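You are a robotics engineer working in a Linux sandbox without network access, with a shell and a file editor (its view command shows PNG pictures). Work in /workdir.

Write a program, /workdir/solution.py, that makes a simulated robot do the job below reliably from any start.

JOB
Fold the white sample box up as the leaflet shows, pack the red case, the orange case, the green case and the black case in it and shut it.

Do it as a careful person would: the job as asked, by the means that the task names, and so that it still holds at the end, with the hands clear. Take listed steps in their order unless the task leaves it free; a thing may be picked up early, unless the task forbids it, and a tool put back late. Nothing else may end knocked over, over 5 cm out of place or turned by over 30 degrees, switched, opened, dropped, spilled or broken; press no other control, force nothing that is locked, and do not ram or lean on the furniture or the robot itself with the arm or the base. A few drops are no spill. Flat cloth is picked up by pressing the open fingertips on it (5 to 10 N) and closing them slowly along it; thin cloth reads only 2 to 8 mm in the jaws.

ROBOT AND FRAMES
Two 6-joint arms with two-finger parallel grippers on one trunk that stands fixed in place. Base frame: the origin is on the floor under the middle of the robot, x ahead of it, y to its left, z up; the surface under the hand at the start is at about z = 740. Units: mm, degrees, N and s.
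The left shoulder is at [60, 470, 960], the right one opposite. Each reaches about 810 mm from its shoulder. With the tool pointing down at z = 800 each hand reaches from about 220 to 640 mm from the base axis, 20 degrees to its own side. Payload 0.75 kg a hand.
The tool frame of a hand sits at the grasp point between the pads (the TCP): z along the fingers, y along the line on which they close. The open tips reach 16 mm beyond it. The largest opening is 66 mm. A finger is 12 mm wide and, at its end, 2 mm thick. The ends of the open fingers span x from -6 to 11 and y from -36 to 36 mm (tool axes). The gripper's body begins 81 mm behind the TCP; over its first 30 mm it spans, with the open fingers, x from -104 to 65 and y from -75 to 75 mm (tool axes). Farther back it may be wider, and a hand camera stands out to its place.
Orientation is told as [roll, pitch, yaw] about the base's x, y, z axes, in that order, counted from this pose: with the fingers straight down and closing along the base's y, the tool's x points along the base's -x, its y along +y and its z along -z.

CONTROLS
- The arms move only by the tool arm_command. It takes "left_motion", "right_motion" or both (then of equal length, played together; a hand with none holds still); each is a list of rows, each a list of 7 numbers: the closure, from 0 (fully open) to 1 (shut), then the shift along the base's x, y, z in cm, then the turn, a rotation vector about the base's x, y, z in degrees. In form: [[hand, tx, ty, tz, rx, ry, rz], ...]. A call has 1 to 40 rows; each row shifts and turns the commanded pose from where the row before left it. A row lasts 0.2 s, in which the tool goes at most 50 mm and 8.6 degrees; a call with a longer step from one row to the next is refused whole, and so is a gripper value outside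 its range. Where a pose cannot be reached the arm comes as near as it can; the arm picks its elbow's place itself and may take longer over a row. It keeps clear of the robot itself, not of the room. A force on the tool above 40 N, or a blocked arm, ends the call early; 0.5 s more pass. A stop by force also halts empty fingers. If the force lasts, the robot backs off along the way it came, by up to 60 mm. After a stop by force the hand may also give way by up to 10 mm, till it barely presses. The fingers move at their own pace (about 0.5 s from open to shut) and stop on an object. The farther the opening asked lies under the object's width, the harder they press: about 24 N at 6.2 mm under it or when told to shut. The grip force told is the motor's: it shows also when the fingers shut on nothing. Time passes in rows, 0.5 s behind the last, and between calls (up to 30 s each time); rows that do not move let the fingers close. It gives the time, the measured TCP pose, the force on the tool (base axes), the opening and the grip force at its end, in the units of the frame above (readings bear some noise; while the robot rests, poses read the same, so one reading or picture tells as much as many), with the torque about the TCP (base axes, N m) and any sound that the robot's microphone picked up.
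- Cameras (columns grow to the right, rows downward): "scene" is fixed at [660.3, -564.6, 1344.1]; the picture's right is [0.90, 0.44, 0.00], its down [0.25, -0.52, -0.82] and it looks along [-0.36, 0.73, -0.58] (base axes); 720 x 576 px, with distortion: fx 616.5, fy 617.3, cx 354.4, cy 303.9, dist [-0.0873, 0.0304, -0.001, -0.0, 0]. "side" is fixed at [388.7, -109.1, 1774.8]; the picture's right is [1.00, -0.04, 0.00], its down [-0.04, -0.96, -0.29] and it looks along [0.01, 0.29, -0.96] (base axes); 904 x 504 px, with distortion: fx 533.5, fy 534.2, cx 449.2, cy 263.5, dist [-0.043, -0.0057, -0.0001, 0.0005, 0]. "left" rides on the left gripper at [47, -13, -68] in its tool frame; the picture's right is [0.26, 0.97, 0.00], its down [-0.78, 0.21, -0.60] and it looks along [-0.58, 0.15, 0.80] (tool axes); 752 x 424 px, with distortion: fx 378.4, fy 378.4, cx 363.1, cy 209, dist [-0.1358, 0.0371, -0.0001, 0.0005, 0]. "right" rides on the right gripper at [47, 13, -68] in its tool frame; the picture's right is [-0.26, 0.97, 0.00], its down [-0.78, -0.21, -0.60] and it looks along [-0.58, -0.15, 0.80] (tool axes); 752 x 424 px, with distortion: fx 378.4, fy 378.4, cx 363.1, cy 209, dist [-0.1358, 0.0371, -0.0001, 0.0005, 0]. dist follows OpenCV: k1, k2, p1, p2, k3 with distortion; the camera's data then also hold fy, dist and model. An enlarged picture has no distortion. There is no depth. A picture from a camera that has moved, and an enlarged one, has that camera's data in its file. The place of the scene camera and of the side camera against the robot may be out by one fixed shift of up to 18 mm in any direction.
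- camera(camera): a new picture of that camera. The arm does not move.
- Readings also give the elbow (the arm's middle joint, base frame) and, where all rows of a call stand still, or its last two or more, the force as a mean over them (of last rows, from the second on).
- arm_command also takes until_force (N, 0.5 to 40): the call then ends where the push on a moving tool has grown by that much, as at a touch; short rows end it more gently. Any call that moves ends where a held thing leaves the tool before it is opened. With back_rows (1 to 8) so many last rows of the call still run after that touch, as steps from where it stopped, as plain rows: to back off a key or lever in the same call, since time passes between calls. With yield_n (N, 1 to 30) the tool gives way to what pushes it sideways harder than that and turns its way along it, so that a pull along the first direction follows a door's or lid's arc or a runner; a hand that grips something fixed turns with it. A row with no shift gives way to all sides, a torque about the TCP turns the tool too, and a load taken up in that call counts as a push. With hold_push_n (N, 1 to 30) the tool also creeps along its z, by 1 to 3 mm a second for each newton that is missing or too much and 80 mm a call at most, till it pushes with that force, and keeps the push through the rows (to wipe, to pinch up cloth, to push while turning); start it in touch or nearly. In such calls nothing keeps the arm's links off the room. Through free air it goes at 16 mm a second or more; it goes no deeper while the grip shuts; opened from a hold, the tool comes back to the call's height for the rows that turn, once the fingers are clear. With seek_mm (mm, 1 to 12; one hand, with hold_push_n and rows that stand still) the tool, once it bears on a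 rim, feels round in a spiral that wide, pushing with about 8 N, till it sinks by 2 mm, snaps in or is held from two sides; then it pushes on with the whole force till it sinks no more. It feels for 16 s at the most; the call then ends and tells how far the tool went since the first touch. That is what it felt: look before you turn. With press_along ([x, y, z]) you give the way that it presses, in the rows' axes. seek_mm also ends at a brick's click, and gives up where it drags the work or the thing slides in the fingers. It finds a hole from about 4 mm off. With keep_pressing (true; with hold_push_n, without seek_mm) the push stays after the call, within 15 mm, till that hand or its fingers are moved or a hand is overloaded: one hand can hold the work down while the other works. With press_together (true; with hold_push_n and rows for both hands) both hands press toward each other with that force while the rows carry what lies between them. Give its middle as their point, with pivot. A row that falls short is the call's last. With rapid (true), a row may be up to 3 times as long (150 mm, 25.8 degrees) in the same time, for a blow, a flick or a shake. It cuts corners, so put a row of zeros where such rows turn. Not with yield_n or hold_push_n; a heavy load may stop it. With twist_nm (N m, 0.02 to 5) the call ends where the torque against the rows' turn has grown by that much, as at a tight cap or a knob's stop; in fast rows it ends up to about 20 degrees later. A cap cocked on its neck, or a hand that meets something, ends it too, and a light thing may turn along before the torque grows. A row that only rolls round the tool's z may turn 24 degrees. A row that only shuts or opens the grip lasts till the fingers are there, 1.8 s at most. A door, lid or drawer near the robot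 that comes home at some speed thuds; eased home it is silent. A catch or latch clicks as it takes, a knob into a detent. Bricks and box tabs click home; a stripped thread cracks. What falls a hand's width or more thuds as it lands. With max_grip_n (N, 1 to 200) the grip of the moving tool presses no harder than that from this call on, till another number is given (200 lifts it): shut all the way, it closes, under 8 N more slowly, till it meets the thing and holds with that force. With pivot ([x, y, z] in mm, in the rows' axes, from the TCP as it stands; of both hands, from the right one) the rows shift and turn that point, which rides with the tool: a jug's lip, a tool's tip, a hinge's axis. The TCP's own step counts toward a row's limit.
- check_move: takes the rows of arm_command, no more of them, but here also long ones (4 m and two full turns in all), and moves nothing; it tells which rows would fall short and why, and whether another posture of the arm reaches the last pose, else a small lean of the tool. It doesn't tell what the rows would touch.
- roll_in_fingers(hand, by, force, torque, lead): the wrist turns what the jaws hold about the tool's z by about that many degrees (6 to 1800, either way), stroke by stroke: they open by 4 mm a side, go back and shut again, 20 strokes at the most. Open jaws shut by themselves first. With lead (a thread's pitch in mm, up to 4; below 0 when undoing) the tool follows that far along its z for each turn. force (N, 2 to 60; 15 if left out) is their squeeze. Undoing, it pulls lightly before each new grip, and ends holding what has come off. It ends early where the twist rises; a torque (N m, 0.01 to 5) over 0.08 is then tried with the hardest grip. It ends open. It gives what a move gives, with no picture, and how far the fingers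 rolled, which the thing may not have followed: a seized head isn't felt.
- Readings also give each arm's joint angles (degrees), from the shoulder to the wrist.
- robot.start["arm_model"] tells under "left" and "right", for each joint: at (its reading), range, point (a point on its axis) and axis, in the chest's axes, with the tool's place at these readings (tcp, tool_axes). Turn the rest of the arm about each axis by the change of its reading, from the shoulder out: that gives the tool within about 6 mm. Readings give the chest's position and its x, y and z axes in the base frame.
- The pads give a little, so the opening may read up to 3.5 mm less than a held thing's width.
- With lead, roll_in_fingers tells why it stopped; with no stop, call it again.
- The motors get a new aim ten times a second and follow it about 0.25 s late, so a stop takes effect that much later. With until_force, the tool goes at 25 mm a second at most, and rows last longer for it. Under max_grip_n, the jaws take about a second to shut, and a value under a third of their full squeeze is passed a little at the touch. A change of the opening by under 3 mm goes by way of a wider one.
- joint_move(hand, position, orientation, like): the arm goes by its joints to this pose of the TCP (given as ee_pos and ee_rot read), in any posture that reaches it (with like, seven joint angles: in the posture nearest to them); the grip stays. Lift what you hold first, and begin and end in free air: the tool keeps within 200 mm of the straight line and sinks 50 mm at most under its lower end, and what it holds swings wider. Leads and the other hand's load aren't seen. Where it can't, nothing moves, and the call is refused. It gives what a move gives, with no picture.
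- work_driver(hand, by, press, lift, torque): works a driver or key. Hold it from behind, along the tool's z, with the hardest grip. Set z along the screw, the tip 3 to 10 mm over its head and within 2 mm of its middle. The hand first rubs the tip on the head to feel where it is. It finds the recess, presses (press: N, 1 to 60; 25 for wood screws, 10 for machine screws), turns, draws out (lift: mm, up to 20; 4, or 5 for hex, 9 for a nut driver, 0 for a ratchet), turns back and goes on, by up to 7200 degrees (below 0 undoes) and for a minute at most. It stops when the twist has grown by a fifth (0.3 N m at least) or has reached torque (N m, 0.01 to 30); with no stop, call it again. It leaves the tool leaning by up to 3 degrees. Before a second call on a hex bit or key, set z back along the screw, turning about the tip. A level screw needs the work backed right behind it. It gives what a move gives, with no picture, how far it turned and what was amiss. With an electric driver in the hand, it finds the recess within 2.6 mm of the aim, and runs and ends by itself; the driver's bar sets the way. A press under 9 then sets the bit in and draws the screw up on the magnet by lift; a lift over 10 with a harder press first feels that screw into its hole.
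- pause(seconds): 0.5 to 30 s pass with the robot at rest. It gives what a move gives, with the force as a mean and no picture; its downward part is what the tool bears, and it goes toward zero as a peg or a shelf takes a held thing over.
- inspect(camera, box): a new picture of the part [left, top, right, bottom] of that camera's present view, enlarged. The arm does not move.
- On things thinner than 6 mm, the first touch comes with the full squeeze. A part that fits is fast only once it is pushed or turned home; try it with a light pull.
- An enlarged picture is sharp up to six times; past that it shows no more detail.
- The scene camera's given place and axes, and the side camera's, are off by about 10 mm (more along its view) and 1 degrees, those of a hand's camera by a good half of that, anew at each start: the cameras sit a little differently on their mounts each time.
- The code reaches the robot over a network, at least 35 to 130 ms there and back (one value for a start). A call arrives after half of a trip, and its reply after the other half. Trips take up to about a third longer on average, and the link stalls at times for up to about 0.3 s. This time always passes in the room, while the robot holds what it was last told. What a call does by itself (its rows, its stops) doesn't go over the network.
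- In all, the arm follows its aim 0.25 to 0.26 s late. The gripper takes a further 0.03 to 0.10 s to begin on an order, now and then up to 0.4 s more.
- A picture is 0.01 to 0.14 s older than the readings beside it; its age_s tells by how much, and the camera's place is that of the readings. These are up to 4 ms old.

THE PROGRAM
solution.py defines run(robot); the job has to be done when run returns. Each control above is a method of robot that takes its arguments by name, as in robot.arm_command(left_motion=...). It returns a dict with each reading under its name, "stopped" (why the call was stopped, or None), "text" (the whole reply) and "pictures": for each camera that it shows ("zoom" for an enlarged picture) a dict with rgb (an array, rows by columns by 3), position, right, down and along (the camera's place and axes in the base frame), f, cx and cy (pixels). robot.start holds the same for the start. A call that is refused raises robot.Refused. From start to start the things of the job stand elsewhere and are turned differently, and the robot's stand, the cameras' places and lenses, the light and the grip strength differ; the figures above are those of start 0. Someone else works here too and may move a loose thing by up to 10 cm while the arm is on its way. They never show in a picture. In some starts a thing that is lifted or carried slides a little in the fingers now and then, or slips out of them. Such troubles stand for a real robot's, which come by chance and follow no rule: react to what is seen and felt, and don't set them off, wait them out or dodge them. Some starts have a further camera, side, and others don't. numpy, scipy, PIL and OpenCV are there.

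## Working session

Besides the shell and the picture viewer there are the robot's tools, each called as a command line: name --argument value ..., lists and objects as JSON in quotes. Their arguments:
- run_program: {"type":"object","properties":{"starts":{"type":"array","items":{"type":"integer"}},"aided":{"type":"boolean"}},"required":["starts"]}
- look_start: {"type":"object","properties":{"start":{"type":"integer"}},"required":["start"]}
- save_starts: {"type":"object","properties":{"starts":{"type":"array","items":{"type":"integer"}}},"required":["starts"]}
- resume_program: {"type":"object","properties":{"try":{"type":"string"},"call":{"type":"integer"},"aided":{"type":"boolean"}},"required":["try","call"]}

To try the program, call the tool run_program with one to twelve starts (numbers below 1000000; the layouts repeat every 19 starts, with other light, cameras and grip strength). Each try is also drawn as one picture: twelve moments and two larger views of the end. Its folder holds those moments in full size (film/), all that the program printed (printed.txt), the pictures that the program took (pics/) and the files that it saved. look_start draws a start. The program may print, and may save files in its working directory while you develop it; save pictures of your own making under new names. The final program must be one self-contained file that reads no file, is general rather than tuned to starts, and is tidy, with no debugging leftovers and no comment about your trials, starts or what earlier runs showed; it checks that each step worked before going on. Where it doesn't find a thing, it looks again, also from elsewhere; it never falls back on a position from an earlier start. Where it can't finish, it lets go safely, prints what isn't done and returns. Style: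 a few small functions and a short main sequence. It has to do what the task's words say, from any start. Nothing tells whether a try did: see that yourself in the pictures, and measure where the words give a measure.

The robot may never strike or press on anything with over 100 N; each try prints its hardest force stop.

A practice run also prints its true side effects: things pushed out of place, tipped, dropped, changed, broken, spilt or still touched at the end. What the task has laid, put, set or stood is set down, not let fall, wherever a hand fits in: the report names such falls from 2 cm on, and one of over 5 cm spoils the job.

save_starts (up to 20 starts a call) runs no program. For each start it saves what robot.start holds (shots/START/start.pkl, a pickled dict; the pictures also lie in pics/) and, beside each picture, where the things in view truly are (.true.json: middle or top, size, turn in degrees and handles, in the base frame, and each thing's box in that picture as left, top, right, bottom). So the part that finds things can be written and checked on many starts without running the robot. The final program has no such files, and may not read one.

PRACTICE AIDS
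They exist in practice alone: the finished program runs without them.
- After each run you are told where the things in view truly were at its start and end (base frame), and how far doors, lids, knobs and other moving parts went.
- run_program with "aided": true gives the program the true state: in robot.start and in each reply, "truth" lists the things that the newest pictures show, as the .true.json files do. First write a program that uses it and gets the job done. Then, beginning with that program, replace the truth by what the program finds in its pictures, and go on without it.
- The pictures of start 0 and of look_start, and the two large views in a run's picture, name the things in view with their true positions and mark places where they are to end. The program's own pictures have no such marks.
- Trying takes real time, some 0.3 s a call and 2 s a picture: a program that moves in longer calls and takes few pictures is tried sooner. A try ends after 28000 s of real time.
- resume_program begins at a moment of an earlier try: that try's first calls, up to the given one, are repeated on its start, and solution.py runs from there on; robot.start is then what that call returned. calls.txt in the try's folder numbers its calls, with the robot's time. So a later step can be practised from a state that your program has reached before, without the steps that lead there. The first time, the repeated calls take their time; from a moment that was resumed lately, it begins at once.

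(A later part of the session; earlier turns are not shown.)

```bash
cd /workdir; cat src/c_box.py; cat src/g_pack.py; cat src/dev.py
```

```text
# ---------------------------------------------------------------- the box: panels of the flat blank, in mm
# The box frame sits in the middle of the bottom: x across, y toward the lid, z up.
HALF = 1.5                                  # half the card's thickness


def mirror(points):
    return [(-x, y) for x, y in points][::-1]


def both(points):
    return points + mirror(points)


SIDE = [(86.5, -66), (129.3, -66), (129.3, 66), (86.5, 66)]
FRONT_EAR = [(90, -65.7), (90, -120.9), (117.3, -120.9), (127.1, -101.5), (127.1, -65.7)]
BACK_EAR = [(127.1, 65.7), (127.1, 97), (117.3, 116.6), (90, 116.6), (90, 65.7)]
WING = [(81.8, 119.3), (88.5, 120.6), (95.5, 125.3), (102, 132), (110, 144.5), (116.4, 157.2), (116.4, 220.3),
        (81.8, 233.8)]
PANELS = {  # name: parent, point on the crease, axis of the crease, outline
    'bottom': (None, (0, 0), (0, 0), both([(86.5, -69), (86.5, 69)])),
    'side+': ('bottom', (86.5, 0), (0, -1), SIDE),
    'side-': ('bottom', (-86.5, 0), (0, 1), mirror(SIDE)),
    'front ear+': ('side+', (108, -65.7), (-1, 0), FRONT_EAR),
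    'front ear-': ('side-', (-108, -65.7), (-1, 0), mirror(FRONT_EAR)),
    'back ear+': ('side+', (108, 65.7), (1, 0), BACK_EAR),
    'back ear-': ('side-', (-108, 65.7), (1, 0), mirror(BACK_EAR)),
    'front': ('bottom', (0, -69), (-1, 0), both([(87.7, -112.5), (87.7, -69)])),
    'rim': ('front', (0, -112.1), (-1, 0), both([(83, -118.8), (83.3, -112.1)])),
    'inner': ('rim', (0, -118.8), (-1, 0), both([(80.4, -159.2), (83, -118.8)])),
    'back': ('bottom', (0, 69), (1, 0), both([(86, 69), (86, 112.3)])),
    'lid': ('back', (0, 112.1), (1, 0), both([(82, 112.1), (82, 240)])),
    'wing+': ('lid', (81.8, 186), (0, -1), WING),
    'wing-': ('lid', (-81.8, 186), (0, 1), mirror(WING)),
    'flap': ('lid', (0, 239.8), (1, 0), both([(77, 239.8), (64.7, 275.3)])),
}
NAMES = list(PANELS)
CUT_EDGES = {
    'side+': SIDE, 'front ear+': FRONT_EAR, 'back ear+': BACK_EAR, 'wing+': WING,
    'front': [(87.7, -112.5), (87.7, -74)],
    'inner': [(0, -159.2), (30, -159.2), (32, -162.3), (63, -162.3), (65, -159.2), (80.4, -159.2), (83, -119)],
    'back': [(86, 69), (86, 112.3)],
    'flap': [(77, 240.5), (64.7, 275.3), (0, 275.3)],
    'bottom': [(29, -64.7), (29, -59.4), (66, -59.4), (66, -64.7), (29, -64.7)],
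}


def points_along(line, spacing):
    """Evenly spaced points on a polyline, each with the line's direction."""
    out = []
    for a, b in zip(np.array(line[:-1], float), np.array(line[1:], float)):
        count = int(round((np.linalg.norm(b - a) - 1.5) / spacing))
        out += [np.r_[a + (b - a) * (k + .5) / count, unit(b - a)] for k in range(count)]
    return out


def ancestry(name):
    return [] if name == 'bottom' else ancestry(PANELS[name][0]) + [name]


EDGES = np.array([np.r_[NAMES.index(panel), point] for name, line in CUT_EDGES.items()
                  for panel, cut in ((name, line), (name.replace('+', '-'), mirror(line)))
                  for point in points_along(cut, 3.)])
CARRIED_BY = np.array([[crease in ancestry(name) for crease in NAMES[1:]] for name in NAMES])


def crease(name):
    """Point on a panel's crease and the crease's axis, in the flat blank."""
    return np.r_[PANELS[name][1], 0.], np.r_[PANELS[name][2], 0.]


def panel_frames(pose, angles):
    frames = [pose]
    for name, angle in zip(NAMES[1:], angles):
        point, axis = crease(name)
        frames.append(frames[NAMES.index(PANELS[name][0])] @ about(point, axis * angle))
    return np.array(frames)


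def hidden(frames, eye, points, owners):
    """Which points some other panel hides from the eye."""
    out = np.zeros(len(points), bool)
    for k, name in enumerate(NAMES):
        back = np.linalg.inv(frames[k])
        e, p, outline = apply(back, eye), apply(back, points), np.array(PANELS[name][3])
        face = np.sign(e[2]) * HALF
        share = (e[2] - face) / (e[2] - p[:, 2] + 1e-9)
        offset = (e[:2] + share[:, None] * (p[:, :2] - e[:2]))[:, None] - outline
        side = unit(np.roll(outline, -1, 0) - outline)
        inside = (offset[..., 1] * side[:, 0] - offset[..., 0] * side[:, 1]).min(1) > -1
        out |= inside & (share > 0) & ((p[:, 2] - face) * np.sign(e[2]) < -.7) & (owners != k)
    return out


def box_edges(frames, camera):
    """Visible points on the cut edges: panel, place, direction along the edge, direction off the card."""
    k, eye = EDGES[:, 0].astype(int), camera[:3, 3]
    face = HALF * np.sign(np.einsum('ij,ij->i', eye - frames[:, :3, 3], frames[:, :3, 2]))[k]
    points = np.einsum('nij,nj->ni', frames[k, :3, :3], np.c_[EDGES[:, 1:3], face]) + frames[k, :3, 3]
    along = np.einsum('nij,nj->ni', frames[k, :3, :2], EDGES[:, 3:5])
    outward = np.cross(along, frames[k, :3, 2])
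    seen = ~hidden(frames, eye, points, k) & ((points - eye) @ camera[:3, 2] > 20)
    return k[seen], points[seen], along[seen], outward[seen]


def finger_edges(width):
    """Points on the fingers' outlines in the tool frame: place, direction along, direction into the finger."""
    near, far = np.array([7.7, .6, 16.5]), np.array([-2.3, 0, 16.5])
    lines = [([far, near - .6 * Y], 1., -Z + .3 * Y), ([near, near + [7.6, 18.8, -40]], 2., -X - Y),
             ([far, far + [-14.8, 4, -40]], 2., X + Y)]
    out = np.array([np.r_[p, inward] for line, spacing, inward in lines for p in points_along(line, spacing)])
    out[:, 1] += width / 2
    out = np.r_[out, out * np.tile([1, -1, 1], 3)]
    return out[:, :3], out[:, 3:6], out[:, 6:]


# ---------------------------------------------------------------- packing
SLOTS = [(-34, -24), (34, -24), (-34, 32), (34, 32)]        # places of the cases on the box's bottom
SHORT_OF = frame(origin=(25, 0, -70))                       # from a hold to the pose for a close look
BACK_OUT = frame(origin=(0, 0, -45))
RELEASE = 53.                                               # opening that frees a case and fits between the walls


def hold_on_case(tilt, yaw):
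    """Fingertip pose on a case's sides, in the case's frame."""
    ahead = turn(Z * yaw) @ X
    return hand_pose(ahead * 7 * np.tan(np.radians(tilt)) + Z * (3 + 5 * abs(sin(tilt))),
                     ahead * sin(tilt) - Z * cos(tilt), np.cross(Z, ahead))


HOLDS = [hold_on_case(tilt, yaw + skew) for tilt, skew in
         sorted(itertools.product(range(-40, 51, 5), (0, 12, -12, 24, -24)),
                key=lambda way: abs(way[0]) + 2.5 * abs(way[1]) + 40 * (way[0] < -10))
         for yaw in (0, 90, 180, 270)]


def obstacles(world, colour):
    """Points on whatever of the box stands up, and on the other cases."""
    square = np.array([(1, 1), (1, -1), (-1, -1), (-1, 1)]) * CASE[0] / 2
    shapes = [(pose, corners) for pose, (*_, corners) in zip(world.frames(), PANELS.values())] + \
        [(shifted(case, Z * CASE[1]), square) for name, case in world.cases.items() if name != colour]
    points = np.concatenate([apply(pose, np.array(points_along([*corners, corners[0]], 7))[:, :3] * [1, 1, 0])
                             for pose, corners in shapes])
    return points[points[:, 2] > TABLE + 9]


def fits(arm, tip, width, points):
    """Whether the hand reaches this pose from above and keeps off these points."""
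    above = [shifted(tip @ back, Z * 25) for back in (BACK_OUT, SHORT_OF)] if width == OPEN else [shifted(tip, Z * 70)]
    way = [tip, *above]
    if min(map(arm.slack, way)) < 1 or min(map(beam_gap, way)) < 5:
        return False
    x, y, z = apply(np.linalg.inv(tip), np.concatenate([points, points - Z * 20, points - Z * 40])).T
    outside = [z, x - np.interp(-z, [0, 60, 97], [5, 17, 65]), -x - np.interp(-z, [0, 60, 97], [5, 28, 104]),
               abs(y) - np.interp(-z, [0, 97], [width / 2 + 1, width / 2 + 46])]
    return np.max(outside, 0).min() > 1.5


def spots_for(world, colour, suits):
    """Poses on the free table that suit a case, those first that both the carrying hand and the left one reach well."""
    box, case = outline(world.corners()), world.cases[colour][:3, 3]
    others = [pose[:3, 3] for name, pose in world.cases.items() if name != colour]
    spots = [spot for spot in world.room if spot[0] > 320 and abs(spot[1]) < 170 and depth_in(box, spot) < -45
             and all(np.linalg.norm(spot - other) > 85 for other in others) and suits(spot)]
    carrier = min(world.arms.values(), key=lambda arm: np.linalg.norm(case - arm.shoulder))
    spots.sort(key=lambda spot: np.linalg.norm([max(np.linalg.norm(spot - arm.shoulder) - 600, 0) for arm in (world.left, carrier)]) +
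               .1 * np.linalg.norm(spot - case))
    return [frame(turn(Z * heading(spot - world.left.shoulder)), spot) for spot in spots[:40]]


def carries(world, colour, places):
    """Ways of carrying a case to these places, the best first: a hand, its hold, and the case's pose there.
    Only the left hand reaches into the box, and nearly upright."""
    case, points = world.cases[colour], obstacles(world, colour)
    arms = sorted(world.arms.values(), key=lambda arm: np.linalg.norm(case[:3, 3] - arm.shoulder))
    holds = {arm: list(itertools.islice((hold for hold in HOLDS if fits(arm, case @ hold, OPEN, points)), 40)) for arm in arms}
    for some, place in itertools.product((slice(6), slice(6, None)), places):
        ways = [(world.left, hold) for hold in holds[world.left][:14] if -hold[2, 2] > cos(27)] if in_box(world, place) else \
            [(arm, hold) for arm in arms for hold in holds[arm][some]]
        for arm, hold in ways:
            targets = [place @ frame(turn(Z * yaw)) for yaw in (0, 90, 180, 270)]
            targets.sort(key=lambda target: abs(arm.joints_for(target @ hold)[5]))
            yield from itertools.islice(((arm, hold, target) for target in targets if fits(arm, target @ hold, RELEASE, points)), 1)


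def take(arm, world, colour, hold):
    """Look closely at a case from just short of it and grip it. Tells whether it is held."""
    case = world.cases.pop(colour)
    arm.swing(case @ hold @ SHORT_OF, OPEN)
    found = cases_in(world, world.view(arm.side), case[:3, 3], 90, case[2, 3] + CASE[1])
    seen = next((pose for pose in found.values() if np.linalg.norm((pose - case)[:2, 3]) < 30), found.get(colour))
    log('close look', colour, None if seen is None else gap(case, seen))  #D
    if seen is None:
        return False
    shift, spin = (seen - case)[:3, 3] * [1, 1, 0], wrap(4 * gap(case, seen)[5]) / 4
    case = frame(turn(Z * spin) @ case[:3, :3], case[:3, 3] + shift)
    if np.linalg.norm(shift) > 20 or abs(spin) > 12:
        world.cases[colour] = case
        return False
    arm.go(case @ hold @ frame(origin=-Z * 30), within=2)
    arm.follow([case @ hold], speed=60)
    arm.settle(case @ hold, 2, 1)
    log('  at', gap(case @ hold, arm.tip))  #D
    if np.linalg.norm(gap(case @ hold, arm.tip)[:3]) > 8:
        return False
    arm.follow([case @ hold], 52, free=False)
    arm.follow([case @ hold], 37, free=False)
    log('  grip', arm.width, arm.squeeze)  #D
    return holding(arm)


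def holding(arm):
    return 41 < arm.width < 62 and arm.squeeze > 8


def put(arm, pose):
    """Carry a case low over the walls and set it down. Tells whether it stayed in the hand till then."""
    arm.swing(shifted(pose, Z * 55), clear=TABLE + 66)
    if not holding(arm):
        return False
    arm.follow([shifted(pose, Z * 22)])
    arm.settle(shifted(pose, Z * 22), 1.5, 2)
    arm.follow([shifted(pose, -Z)], speed=50, free=False)
    log('  put', arm.width, arm.squeeze, gap(pose, arm.tip)[:3])  #D
    kept = holding(arm)
    arm.follow([shifted(pose, -Z)], max(RELEASE, arm.width + 6), free=False)
    arm.follow([shifted(pose, Z * 70)], free=False)
    return kept


def deliver(arm, pose):
    """Set the held case down at a pose, or back where it was if the arm is stopped twice. Tells whether it got there."""
    origin = arm.tip
    with contextlib.suppress(Failed):
        arm.follow([origin @ BACK_OUT], free=False)
    for goal in (pose, pose, origin):
        with contextlib.suppress(Failed):
            return put(arm, goal) and goal is pose


def in_box(world, case):
    return (abs(apply(np.linalg.inv(world.box()), case[:3, 3])[:2]) < (80, 62)).all()


def note_cases(world, view, *where):
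    for colour, case in cases_in(world, view, *where).items():
        world.cases = {name: pose for name, pose in world.cases.items() if np.linalg.norm((pose - case)[:2, 3]) > 35}
        world.cases[colour] = shifted(case, Z * 2 * HALF * in_box(world, case))


def seek(world, colour):
    """Look for a case in and round the box, and then all over the table."""
    world.right.park()
    world.track(world.left)
    world.aim(world.left, world.state[:3], 260)
    note_cases(world, world.view('left'), world.state[:3], 240)
    views = outlooks(world)
    while colour not in world.cases:
        view = next(views, None)
        if view is None:
            raise Failed(f'the {colour} case was not found')
        note_cases(world, view)


def move_case(world, colour, placed, places):
    """Carry a case until it is seen to be placed. After a miss, another way of carrying it is tried."""
    misses = 0
    for _ in range(9):
        if colour not in world.cases:
            seek(world, colour)
        if placed(world.cases[colour]):
            return
        ways = list(itertools.islice(carries(world, colour, places()), max(2 * misses - 1, 1)))
        if not ways:
            raise Failed(f'no hand can take the {colour} case')
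        arm, hold, target = ways[-1]
        log('carry', colour, arm.side, world.cases[colour][:2, 3], 'tilt %.0f' % np.degrees(np.arccos(-hold[2, 2])), target[:2, 3])  #D
        arm.partner.park()
        if arm not in world.calibrated:
            world.calibrate(arm)
        if not (attempt(take, arm, world, colour, hold) and deliver(arm, target @ hold)):
            arm.retreat()
            misses += 1
        elif not placed(target):
            world.cases[colour] = target
    raise Failed(f'the {colour} case could not be carried')


def make_room(world, goal):
    """Set aside the cases that lie in the box's way to a pose."""
    def jam(point):
        return max(crowding(advance(box, gap(box, goal) * share), point) for share in (.25, .5, .75, 1))

    box, crowding = world.box(), crowding_of(world)
    for colour in [colour for colour, case in world.cases.items() if jam(case[:3, 3]) > 10]:
        with contextlib.suppress(Failed):
            move_case(world, colour, lambda case: jam(case[:3, 3]) <= 10, lambda: spots_for(
                world, colour, lambda spot: not jam(spot) and np.linalg.norm(spot - goal[:3, 3]) > 220))


def pack_case(world, colour):
    """Set a case on the freest place in the box, by way of the table if the left hand does not reach it."""
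    def places():
        slots = [world.box() @ frame(origin=(*slot, HALF)) for slot in SLOTS]
        slot = max(slots, key=lambda slot: min(50, *np.linalg.norm(case_places(world) - slot[:3, 3], axis=1)))
        far = np.linalg.norm(world.cases[colour][:3, 3] - world.left.shoulder)
        return [slot] + spots_for(world, colour, lambda spot: np.linalg.norm(spot - world.left.shoulder) < far - 25)

    move_case(world, colour, functools.partial(in_box, world), places)


# ---- development harness
import pickle, sys, time, os, traceback
np.set_printoptions(precision=1, suppress=True, linewidth=220)
TRUE={'right side':'side+','left side':'side-','right front ear':'front ear+','left front ear':'front ear-','right back ear':'back ear+','left back ear':'back ear-','front wall':'front','wall top':'rim','inner wall':'inner','back wall':'back','lid':'lid','right lid wing':'wing+','left lid wing':'wing-','lid flap':'flap'}
SHORT=dict(zip(NAMES,'B s+ s- fe+ fe- be+ be- F rim in bk lid w+ w- flap'.split()))
class Rob:
    def __init__(s,r): s.r=r; s.n=0; s.start=r.start; s.Refused=r.Refused; s.last=r.start; s.truth=r.start.get('truth'); s.clock=0; s.trace=[]
    def __getattr__(s,k):
        def f(**kw):
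            s.n+=1; r=getattr(s.r,k)(**kw); s.last=r; s.clock=r.get('clock',s.clock)
            if r.get('pictures'): s.truth=r.get('truth')
            if k=='arm_command':
                extra=[' '.join(l for l in r['text'].split('chest axes')[-1].split('\n')[1:] if not l.startswith('stops so far'))]
                if extra and extra[0].strip(): log('   !!',extra[0].strip()[:300])
            return r
        return f
RB=None; LOG=None
def log(*a):
    if LOG: print('[%d %.0fs]'%(RB.n,RB.clock),*a,file=LOG,flush=True)
    else: print(*a)
def truth_angles():
    return {TRUE[t['name'][17:]]:t['now'] for t in RB.truth or [] if t['name'][17:] in TRUE}
def truth_box():
    for t in RB.truth or []:
        if t['name']=='white sample box': return t
def tstr():
    b=truth_box(); a=truth_angles()
    return ('T(%d %d %d y%d t%d) '%(*b['centre'],b['yaw'],b['tilt']) if b else '')+' '.join('%s=%.0f'%(SHORT[k],a[k]) for k in NAMES if k in a and abs(a[k])>.7)
def overlay(w,view,state):
    im=view.picture['rgb'][...,::-1].copy(); C=w.camera(view.name,view.picture,state)
    for u in project(view.picture,C,box_edges(w.frames(state),C)[1]):
        if abs(u).max()<3000: cv2.circle(im,(int(u[0]*8),int(u[1]*8)),8,(0,0,255),-1,cv2.LINE_AA,3)
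    return im
def DEBUG(w,view,state,share):
    global LASTLOOK
    LASTLOOK=view,state,share
    if RB is None: return
    t=truth_angles(); bad=' '.join('%s~%.0f'%(SHORT[k],state[slot(k)]) for k in t if abs(state[slot(k)]-t[k])>5)
    log('look',view.name,'%.2f'%share,'E(%.0f %.0f y%.0f)'%tuple(state[[0,1,5]]),bad,'|',tstr())
    os.makedirs('dbg',exist_ok=True); cv2.imwrite('dbg/%03d_%s.jpg'%(RB.n,view.name),overlay(w,view,state))
    REC[-1].update(out=state.copy(),share=share,truth=t,box=truth_box()); pickle.dump(REC[-1],open('looks.pkl','ab'))
REC=[]
def RECORD(w,view,guesses,shift,spin,widest):
    if RB is not None: REC[:]=[dict(n=view.n,state=w.state.copy(),cov=w.cov.astype('f4'),name=view.name,pic={k:v for k,v in view.picture.items() if k!='rgb'},guesses=guesses,shift=shift,spin=spin,widest=widest)]
def STRIP(view,pixels,hues):
    if RB is None: return
    log('strip',np.percentile(warmth(hues),[0,10,50,90,100])*100 if len(hues) else None,'table %.0f'%(100*warmth(W.table_hue)),len(hues),tstr())
    im=view.picture['rgb'][...,::-1].copy()
    for u in pixels: cv2.circle(im,(int(u[0]),int(u[1])),1,(0,0,255),-1)
    os.makedirs('dbg',exist_ok=True); cv2.imwrite('dbg/%03d_strip.jpg'%RB.n,im)
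_vi=View.__init__
def vi(s,*a): _vi(s,*a); s.n=RB.n if RB else 0
View.__init__=vi
def where(w,a,tag=''):
    B=np.linalg.inv(w.box()); log(tag,'tip',apply(B,a.tip[:3,3]),'err',B[:3,:3]@gap(a.true_tool(a.goal)@TIP,a.tip)[:3],'f',a.force.round(),'w',a.width,a.squeeze)
def snap(w,tag='',centre=(0,-40,30),r=110):
    v=w.view('scene',apply(w.box(),[centre]),r); os.makedirs('dbg',exist_ok=True); cv2.imwrite('dbg/%03d_z%s.jpg'%(RB.n,tag),v.picture['rgb'][...,::-1]); T=list(RB.truth or [])
    if 'side' in w.misses:
        v=w.view('side',apply(w.box(),[centre]),r); cv2.imwrite('dbg/%03d_y%s.jpg'%(RB.n,tag),v.picture['rgb'][...,::-1]); RB.truth=T+list(RB.truth or [])
    log('snap',tag,tstr())
def variant():
    m=re.search(r'start(\d+)',os.getcwd()); return int(m[1])//19 if m else 0
def PAINTS(f):
    global LASTP
    LASTP=f
def WORLD(w):
    global W
    W=w
def SNAP(a,tag):
    where(W,a,tag); lid=not(tag[0] in 'pr'); snap(W,tag,(0,50,50) if lid else (0,-50,30),170 if lid else 110)
_track=World.track
def cheat_track(w,arm,guesses=({},),shift=27,spin=12):
    try: _track(w,arm,guesses,shift,spin); lost=False
    except Failed:
        if not RB.start.get('truth'): raise
        lost=True
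    if not RB.start.get('truth'): return
    t=truth_angles(); b=truth_box()
    def wrong(): return [k for k in t if abs(t[k]-w.angle(k))>(9 if k not in('rim','inner') and 'ear' not in k else 16)]
    if lost or wrong() or not b or np.linalg.norm(b['centre'][:2]-w.state[:2])>14:
        RB.camera(camera='scene'); t=t|truth_angles(); b=truth_box() or b; log('CHEAT','lost'*lost,wrong(),tstr())
        if lost or np.linalg.norm(b['centre'][:2]-w.state[:2])>14: w.place(*b['centre'][:2],b['yaw'])
        for k in (t if lost else wrong()): w.expect(k,t[k],2)
        w.loosen(3,1.5); w.aim(arm,w.state[:3],250); w.look(w.view(arm.side),widest=20)
World.track=cheat_track
if 'run' in globals(): job=run
def run(robot):
    global RB,LOG
    RB=Rob(robot); LOG=open('log.txt','w')
    try: job(RB); log('END')
    except Exception: log("ERR "+" ".join(traceback.format_exc().split("\n")[-7:])[-500:])
def PLAY(arm,speed,points,tag,cuts):
    i=0
    for j in [c for c in cuts if c<len(points)]+[len(points)]:
        perform(arm,[(speed,points[i:j])]); i=j; SNAP(arm,'%s%d'%(tag,j))
def CHEAT(w):
    if not RB.start.get('truth'): return
    T=RB.truth; RB.camera(camera='scene'); t=truth_angles(); bad=[k for k in t if abs(t[k]-w.angle(k))>12]
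    for k in bad: w.expect(k,t[k],3)
    if bad: log('CHEAT',bad,tstr())
```

```bash
cd /workdir; cat src/d_see.py
```

```text
# ---------------------------------------------------------------- seeing
SURE = .55                                  # share of the box's edges that a picture must confirm


def camera_pose(picture):
    return frame(np.array([picture['right'], picture['down'], picture['along']]).T, picture['position'])


def project(picture, camera, points):
    p = (np.asarray(points) - camera[:3, 3]) @ camera[:3, :3]
    depth = np.maximum(p[..., 2], 1e-3)
    x, y = p[..., 0] / depth, p[..., 1] / depth
    k1, k2, p1, p2, k3 = picture.get('dist', np.zeros(5))
    r = np.minimum(x * x + y * y, 3)
    scale = 1 + r * (k1 + r * (k2 + r * k3))
    u = x * scale + 2 * p1 * x * y + p2 * (r + 2 * x * x)
    v = y * scale + 2 * p2 * x * y + p1 * (r + 2 * y * y)
    return np.stack([picture['f'] * u + picture['cx'], picture.get('fy', picture['f']) * v + picture['cy']], -1)


def sample(image, pixels):
    pixels = np.clip(pixels, -9, 9999).astype('f4')
    return cv2.remap(image, pixels[..., 0], pixels[..., 1], cv2.INTER_LINEAR, borderMode=cv2.BORDER_REPLICATE)


def disc(size):
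    return cv2.getStructuringElement(cv2.MORPH_ELLIPSE, (size, size))


def hue(rgb):
    return rgb / (rgb.sum(-1, keepdims=True) + 1.)


def warmth(hues):
    return hues[..., 0] - hues[..., 2]


class View:
    """A picture prepared for finding the card's edges."""

    def __init__(self, name, picture):
        self.name, self.picture = name, picture
        rgb = picture['rgb'].astype('f4')
        blue = cv2.GaussianBlur(rgb[..., 2], (0, 0), .8)
        top = np.percentile(blue, 97)
        self.white = blue / top
        self.bright = cv2.GaussianBlur(rgb.max(2), (0, 0), .8) / top
        dark = cv2.morphologyEx((self.bright < .36).astype('u1'), cv2.MORPH_OPEN, disc(13))
        self.robot = cv2.dilate(dark, disc(9))

    def normals(self, camera, points, along, outward):
        """Pixels of edge points, the edges' normals there, and pixels moved along them per mm in x, y, z."""
        pixels = project(self.picture, camera, points)
        slopes = np.stack([project(self.picture, camera, points + e * .1) - pixels for e in np.eye(3)], 2) * 10
        tangent = unit(np.einsum('nij,nj->ni', slopes, along))
        normal = np.c_[tangent[:, 1], -tangent[:, 0]]
        normal *= np.sign(np.einsum('ni,nij,nj->n', normal, slopes, outward))[:, None]
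        return pixels, normal, np.einsum('ni,nij->nj', normal, slopes)

    def inside(self, pixels):
        return ((pixels > 3) & (pixels < np.array(self.white.shape[::-1]) - 4)).all(-1)

    def clear(self, pixels):
        """Which pixels lie in the picture and off the robot."""
        rows = pixels if pixels.ndim == 3 else np.r_[pixels, [[0, 0]]][None]
        return self.inside(pixels) & (sample(self.robot, rows) == 0).ravel()[:pixels[..., 0].size].reshape(pixels.shape[:-1])

    def steps(self, pixels, normal, reach, fingers=False):
        """Distance along each normal to the likeliest step from light to dark, and its height (0 for none)."""
        span = np.arange(-np.ceil(reach.max()) - 2, np.ceil(reach.max()) + 2.1, .5)
        line = pixels[:, None] + normal[:, None] * span[:, None]
        value = sample(np.minimum(self.bright, .6) if fingers else self.white, line)
        drop, span, rows = value[:, :-4] - value[:, 4:], span[2:-2], np.arange(len(pixels))
        drop = drop * (self.inside(line) if fingers else self.clear(line))[:, 2:-2]
        nearness = np.where(abs(span) <= reach[:, None], 1 - .5 * (span / reach[:, None]) ** 2, 0)
        best = np.clip(np.argmax((np.minimum(drop, .22) + .05 * drop) * nearness, 1), 2, len(span) - 3)
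        for _ in range(3):
            uphill = np.sign(drop[rows, best + 1] - drop[rows, best - 1]).astype(int)
            best = np.clip(best + uphill * (drop[rows, best + uphill] > drop[rows, best]), 2, len(span) - 3)
        a, b, c = (drop[rows, best + k] for k in (-1, 0, 1))
        offset = span[best] + .25 * np.clip((a - c) / (a - 2 * b + c - 1e-9), -2, 2)
        return offset, b * ((b > .07) & (a > 0) & (c > 0) & (abs(offset) < reach + 1))


def level_grid(centre, reach, height, step):
    """Points on a level plane round a centre; rows run along x and columns along y."""
    span = np.arange(-reach, reach + step / 2, step)
    return np.stack(np.meshgrid(centre[0] + span, centre[1] + span, [height], indexing='ij'), -1)[:, :, 0]


def slot(name):
    """Where a crease's angle sits in the state."""
    return 5 + NAMES.index(name)


def carried(owners, creases):
    """Which of these panels turn with any of the creases."""
    return CARRIED_BY[owners][:, [NAMES.index(name) - 1 for name in creases]].any(1)


class World:
    """Joint estimate of the box's pose, its crease angles and the errors of arms and cameras."""
    POSE, ANGLES = slice(0, 6), slice(6, 20)
    ERRORS = {'left': slice(20, 37), 'right': slice(37, 54), 'scene': slice(54, 60), 'side': slice(60, 66)}

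    def __init__(self, robot):
        self.robot = robot
        self.state = np.zeros(66)
        fixed = [12, 12, 20, 1, 1, 1]
        self.cov = np.diag(np.r_[np.zeros(20), ARM_SIGMA, ARM_SIGMA, fixed, fixed] ** 2)
        self.arms = {side: Arm(robot, side, self.state[self.ERRORS[side]]) for side in ('left', 'right')}
        self.left, self.right = self.arms.values()
        self.left.partner, self.right.partner = self.right, self.left
        self.misses = {name: 0 for name in ('scene', 'side') if name in robot.start['pictures']}
        self.calibrated, self.cases, self.station, self.room, self.table_hue = [], {}, None, None, None

    def box(self, state=None):
        s = self.state if state is None else state
        return frame(turn(Z * s[5]), s[:3])

    def frames(self, state=None):
        s = self.state if state is None else state
        return panel_frames(self.box(s), s[self.ANGLES])

    def corners(self):
        return np.concatenate([apply(pose, np.c_[outline, np.zeros(len(outline))])
                               for pose, (*_, outline) in zip(self.frames(), PANELS.values())])

    def angle(self, name):
        return self.state[slot(name)]

    def expect(self, name, angle, sigma):
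        k = slot(name)
        self.state[k], self.cov[k], self.cov[:, k] = angle, 0, 0
        self.cov[k, k] = sigma ** 2

    def doubt(self, sigma, *names):
        for name in names:
            self.expect(name, self.angle(name), sigma)

    def loosen(self, shift, spin):
        """Allow for the box having slid on the table."""
        self.cov[[0, 1, 5], [0, 1, 5]] += np.array([shift, shift, spin]) ** 2
        k = 6 + np.flatnonzero(CARRIED_BY[1:] @ (abs(self.state[self.ANGLES]) > 3))
        self.cov[k, k] += 1.2 ** 2

    def place(self, x, y, yaw):
        self.state[self.POSE] = x, y, TABLE + HALF, 0, 0, yaw

    def view(self, name, points=None, margin=0.):
        """A new picture; from a fixed camera, an enlarged one of the place round these points."""
        if name in self.arms:
            k = np.arange(66)[self.ERRORS[name]][:11]
            self.cov[k, k] += np.r_[.03, .03, .03, .08, .08, .08, 0, 0, .3, .3, .3] ** 2
        elif points is not None:
            whole = self.robot.start['pictures'][name]
            size = np.array(whole['rgb'].shape[1::-1])
            around = np.concatenate([points + margin * way for way in (X, -X, Y, -Y)])
            pixels = np.clip(project(whole, self.camera(name, whole), around), 0, size)
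            half = size * np.clip(np.ptp(pixels, axis=0) / size / 2, .09, .5).max()
            middle = np.clip((pixels.min(0) + pixels.max(0)) / 2, half, size - half)
            part = [int(round(v)) for v in np.r_[middle - half, middle + half]]
            return View(name, self.robot.inspect(camera=name, box=part)['pictures']['zoom'])
        return View(name, self.robot.camera(camera=name)['pictures'][name])

    def camera(self, name, picture, state=None):
        errors = (self.state if state is None else state)[self.ERRORS[name]]
        if name not in self.arms:
            return camera_pose(picture) @ frame(turn(errors[3:]), errors[:3])
        arm = self.arms[name]
        q = solve_joints(arm.shoulder, camera_pose(picture) @ np.linalg.inv(arm.mount))
        return arm.true_tool(q, errors) @ arm.true_mount(errors)

    def pixels(self, view, points):
        return project(view.picture, self.camera(view.name, view.picture), points)

    def pose_slopes(self, pose_of, part):
        """How a pose shifts and turns with each number of one part of the state."""
        pose, slopes = pose_of(self.state), np.zeros((6, 66))
        for k in range(66)[part]:
            slopes[:, k] = gap(pose, pose_of(self.state + .05 * (np.arange(66) == k))) / .05
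        return slopes

    @staticmethod
    def rigid_rows(slope, points, centre):
        return np.c_[slope, np.radians(np.cross(points - centre, slope))]

    def card_rows(self, view, state, camera, slopes):
        """Pixels and normals of the visible card edges, and how they move with the state."""
        frames = self.frames(state)
        owners, points, along, outward = box_edges(frames, camera)
        pixels, normal, slope = view.normals(camera, points, along, outward)
        rows = -self.rigid_rows(slope, points, camera[:3, 3]) @ slopes
        rows[:, self.POSE] = self.rigid_rows(slope, points, state[:3])
        for k, panel in enumerate(NAMES[1:]):
            point, axis = crease(panel)
            moment = np.radians(np.cross(points - apply(frames[k + 1], point), slope))
            rows[:, 6 + k] = moment @ frames[k + 1][:3, :3] @ axis * CARRIED_BY[owners, k]
        keep = view.clear(pixels)
        return pixels[keep], normal[keep], rows[keep], owners[keep]

    def finger_rows(self, view, state, mount, slopes):
        points, along, inward = finger_edges(self.arms[view.name].width)
        pixels, normal, slope = view.normals(mount, points, along, inward)
        rows, keep = -self.rigid_rows(slope, points, mount[:3, 3]) @ slopes, view.inside(pixels)
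        return pixels[keep], normal[keep], rows[keep], np.zeros(keep.sum(), int)

    def fit(self, view, state, widest, skip=(), fingers=False):
        """Pull the estimate onto the edges in a picture; gives state, covariance, and hit and panel per edge point."""
        def camera(s):
            return self.arms[view.name].true_mount(s[part]) if fingers else self.camera(view.name, view.picture, s)

        part = self.ERRORS[view.name]
        slopes = self.pose_slopes(camera, part)
        for limit in [r for r in (45, 45, 30, 30, 20, 20, 14, 10, 7, 5, 3, 3) if r <= widest]:
            edges = (self.finger_rows if fingers else self.card_rows)(view, state, camera(state), slopes)
            pixels, normal, rows, owners = (values[~carried(edges[3], skip)] for values in edges)
            if len(pixels) < 12:
                return self.state.copy(), self.cov, np.zeros(0, bool), np.zeros(0, int)
            reach = np.minimum(3 + 2.5 * np.sqrt(np.einsum('ij,ij->i', rows @ self.cov, rows)), limit)
            offset, height = view.steps(pixels, normal, reach, fingers)
            target, miss = offset + rows @ (state - self.state), offset * .5
            for _ in range(4):
                weight = (height > 0) / (1 + (miss / (reach / 4)) ** 2) / (1 + reach / 3) ** 2
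                cov = np.linalg.solve(np.eye(66) + self.cov @ ((rows.T * weight) @ rows), self.cov)
                change = cov @ (rows.T @ (weight * target))
                miss = target - rows @ change
            state = self.state + change
        return state, (cov + cov.T) / 2, (height > 0) & (abs(miss) < 1.3), owners

    def search(self, view, shift, spin, skip):
        """The few poses of the box, this near to the present one, whose edges best match the picture."""
        camera, step = self.camera(view.name, view.picture), 3 if shift < 60 else 5
        owners, points, _, outward = box_edges(self.frames(), camera)
        chosen, eye, count = np.flatnonzero(~carried(owners, skip))[::step - 1], camera[:3, 3], int(shift / step)
        grid = level_grid(self.state, shift + 350, TABLE + 3, step)
        pixels = self.pixels(view, grid)
        white = np.where(view.clear(pixels), sample(view.white, pixels), np.float32('nan'))
        windows, found = np.lib.stride_tricks.sliding_window_view(white, (2 * count + 1,) * 2), []
        for yaw in np.arange(-spin, spin + 1, 2.5):
            sides = []
            for probe in (-step - .5, step + .5):
                rays = apply(about(self.state[:3], Z * yaw), points[chosen] + outward[chosen] * probe) - eye
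                cells = (eye + rays * (TABLE + 3 - eye[2]) / rays[:, 2:] - grid[0, 0])[:, :2] / step - count
                sides.append(windows[tuple(np.clip(cells.round(), 0, len(windows) - 1).astype(int).T)])
            score = np.nansum(np.clip(sides[0] - sides[1], 0, .25) - .08, 0)
            found.append((score.max(), yaw, *(np.array(divmod(score.argmax(), len(score))) - count) * step))
        peaks = sorted(f for k, f in enumerate(found) if f == max(found[max(k - 2, 0):k + 3]))[-3:]
        return [self.state + np.r_[x, y, 0, 0, 0, yaw, np.zeros(60)]
                for score, yaw, x, y in peaks if score >= min(peaks[-1][0], .7 * peaks[-1][0])]

    def likeliest(self, view, state, guesses):
        """The two guesses at some crease angles whose edges show best in the picture."""
        camera, scores = self.camera(view.name, view.picture, state), []
        for guess in guesses:
            owners, *edges = box_edges(self.frames(self.guessed(state, guess)), camera)
            pixels, normal, _ = view.normals(camera, *edges)
            keep = carried(owners, guess) & view.clear(pixels)
            heights = view.steps(pixels[keep], normal[keep], np.full(keep.sum(), 2.5))[1] if keep.any() else 0
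            scores.append(np.sum(np.minimum(heights, .25) - .06))
        peaks = [k for k in np.argsort(scores) if scores[k] == max(scores[max(k - 2, 0):k + 3])]
        return [guesses[k] for k in peaks[-2:]]

    @staticmethod
    def guessed(state, guess):
        out = state.copy()
        out[[slot(name) for name in guess]] = list(guess.values())
        return out

    def look(self, view, guesses=({},), shift=0, spin=0, widest=14):
        """Update the estimate from a picture, seeking the box this far round its place and trying guesses at some
        crease angles. Tells whether its edges were found."""
        before, fits, loose = (self.state.copy(), self.cov.copy()), [], guesses[0]
        RECORD(self, view, guesses, shift, spin, widest)  #D
        if shift:
            self.loosen(shift / 2, spin / 2)
        starts = self.search(view, shift, spin, loose) if shift else [before[0]]
        if loose:
            poses = [self.fit(view, start, widest, loose) for start in starts]
            starts = [max(poses, key=lambda fit: fit[2].sum() - .5 * len(fit[2]))[0]]
        for guess in self.likeliest(view, starts[0], guesses) if loose else guesses:
            for panel, angle in guess.items():
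                self.expect(panel, angle, 5)
            for start in starts:
                state, cov, hits, owners = self.fit(view, self.guessed(start, guess), widest)
                own = hits[carried(owners, loose)] if loose else hits
                share = min(hits.sum() / max(len(hits), 40 + shift), own.sum() / max(len(own), 24) + .15)
                fits.append((hits.sum() - .5 * len(hits) + 30 * (share > SURE), share, state, cov))
        _, share, state, cov = max(fits, key=lambda fit: fit[0])
        DEBUG(self, view, state, share)  #D
        self.state[:], self.cov = (state, cov) if share > SURE else before
        return share > SURE

    def aim(self, arm, point, distance=250., spin=0., lean=(0, 0)):
        """Point a hand's camera at a point, leaning the hand outward as far as its reach needs."""
        outward, poses = turn(Z * heading(point - arm.shoulder)), []
        for far in np.arange(0, 1.5, .25):
            pose = hand_pose(Z * 0, outward @ [lean[0] + far * .7, lean[1], -1], outward @ turn(Z * spin / (1 + far)) @ Y)
            poses.append(arm.viewing(pose, point, distance + 60 * far))
        arm.swing(max(poses, key=lambda pose: min(arm.slack(pose), 2)), OPEN)

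    def calibrate(self, arm):
        """Learn where a hand and its camera truly are by looking at the box from several sides."""
        views, good = [(270, 0, (0, 0)), (220, 50, (.1, .5)), (220, -50, (.1, -.5)), (200, 0, (-.2, 0)), (200, 90, (.6, 0))], 0
        for distance, spin, lean in views:
            self.aim(arm, apply(self.box(), (0, -10, 0)), distance, spin, lean)
            view = self.view(arm.side)
            if not good:
                state, cov, hits, _ = self.fit(view, self.state.copy(), 45, fingers=True)
                if hits.sum() > .45 * max(len(hits), 30):
                    self.state[:], self.cov = state, cov
            good += good and self.look(view, widest=45) or self.look(view, shift=57, spin=12, widest=45) or \
                self.look(view, shift=140, spin=30, widest=45)
        log('calibrated', good, arm.errors)  #D
        if good < 3:
            raise Failed(f'the {arm.side} camera did not find the box')
        self.calibrated.append(arm)

    def glance(self, patience, guesses, shift, spin):
        """Seek the box with the fixed cameras, leaving out those that have lately missed it this often."""
        for name in sorted(self.misses, key=self.misses.get):
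            if self.misses[name] < patience:
                if self.look(self.view(name, self.corners(), shift), guesses, shift, spin):
                    self.misses[name] = 0
                    return True
                self.misses[name] += 1
        return False

    def track(self, arm, guesses=({},), shift=27, spin=12):
        """Find the box anew after touching it: with a fixed camera if one sees it, and then with the hand's."""
        middle = np.r_[np.mean([PANELS[name][1] for name in guesses[0]] or [(0, 0)], 0) * .8, 15]
        for patience, turned in ((2, 0), (9, 40), (9, -40)):
            found = self.glance(patience, guesses, shift, spin)
            if found:
                close = self.view(arm.side)
                if self.look(close, widest=20) or guesses[0] and self.look(close, guesses, widest=20):
                    return
            self.aim(arm, apply(self.box(), middle), 225 + shift, turned)
            if self.look(self.view(arm.side), guesses, 0 if found else shift, spin, 20) or found:
                return
            shift, spin = 130, 45
        raise Failed('the box was lost from sight')

    def card_at(self, arm, points, distance, lean=0.):
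        """At what share of these points of the box's frame a hand's camera sees card rather than table."""
        points = apply(self.box(), points)
        self.aim(arm, points.mean(0), distance, lean=(lean, 0))
        view = self.view(arm.side)
        pixels = self.pixels(view, points)
        hues = hue(sample(cv2.blur(view.picture['rgb'], (3, 3)), pixels[None]))[0][view.clear(pixels)]
        STRIP(view, pixels, hues)  #D
        return np.mean(warmth(hues) < .6 * warmth(self.table_hue)) if len(hues) else 1.


# ---------------------------------------------------------------- the table and the cases
CASE, LABEL = (46., 17.), (34., 22.)        # a case's width and height, and its label's sides
COLOURS = {'red': (.67, .28, .23), 'orange': (.93, .57, .25), 'green': (.34, .62, .45), 'black': (.25, .22, .21)}
WORKSPACE = np.array([450., 0., TABLE])


def tint(paint):
    """Hue and brightness of a paint, given as a share of the label's white."""
    return np.r_[(paint - paint.mean()) / (np.linalg.norm(paint - paint.mean()) + .1), paint.max()]


def cases_in(world, view, centre=WORKSPACE, reach=560, top=TABLE + CASE[1]):
    """The cases in a picture, found by their white labels: colour -> pose on the table."""
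    grid, found = level_grid(centre, reach, top, 1.), []
    pixels = world.pixels(view, grid)
    rgb = sample(view.picture['rgb'], pixels).astype('f4') * view.inside(pixels)[..., None]
    pale = cv2.morphologyEx(rgb.min(2), cv2.MORPH_CLOSE, disc(3))
    for level in np.linspace(.4, .85, 10) * pale.max():
        for outline in cv2.findContours((pale > level).astype('u1'), cv2.RETR_LIST, cv2.CHAIN_APPROX_SIMPLE)[0]:
            (column, row), sides, angle = cv2.minAreaRect(outline)
            misfit = np.hypot(max(sides) - LABEL[0], min(sides) - LABEL[1])
            if misfit > 7 or cv2.contourArea(cv2.convexHull(outline)) < .82 * np.prod(sides):
                continue
            pose = frame(turn(Z * (90 * (sides[0] > sides[1]) - angle)), grid[0, 0] * [1, 1, 0] + [row, column, TABLE])
            ring, label = (apply(pose, [(x, y * s, 0) for x in np.linspace(-14, 14, 8) for s in (-1, 1)]) for y in (17, 8))
            ring, label = (sample(rgb, (points - grid[0, 0])[None, :, 1::-1])[0] for points in (ring, label))
            white = np.percentile(label, 70, axis=0) + 1
            paint = np.median(ring, 0) / white
            misfit += 25 * (ring / white).std(0).mean() + 20 * max(paint.min() - .45, 0)
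            if misfit < 8 and paint.min() < .65:
                found.append((misfit, pose, paint))
    found.sort(key=lambda case: case[0])
    found = [case for k, case in enumerate(found) if all(np.linalg.norm((case[1] - other[1])[:3, 3]) > 30 for other in found[:k])]
    PAINTS(found)  #D
    unlike = np.array([[np.linalg.norm(tint(paint) - tint(np.array(usual))) for *_, paint in found] for usual in COLOURS.values()])
    return {list(COLOURS)[i]: found[k][1] for i, k in zip(*linear_sum_assignment(np.minimum(unlike, .3))) if unlike[i, k] < .3}
```

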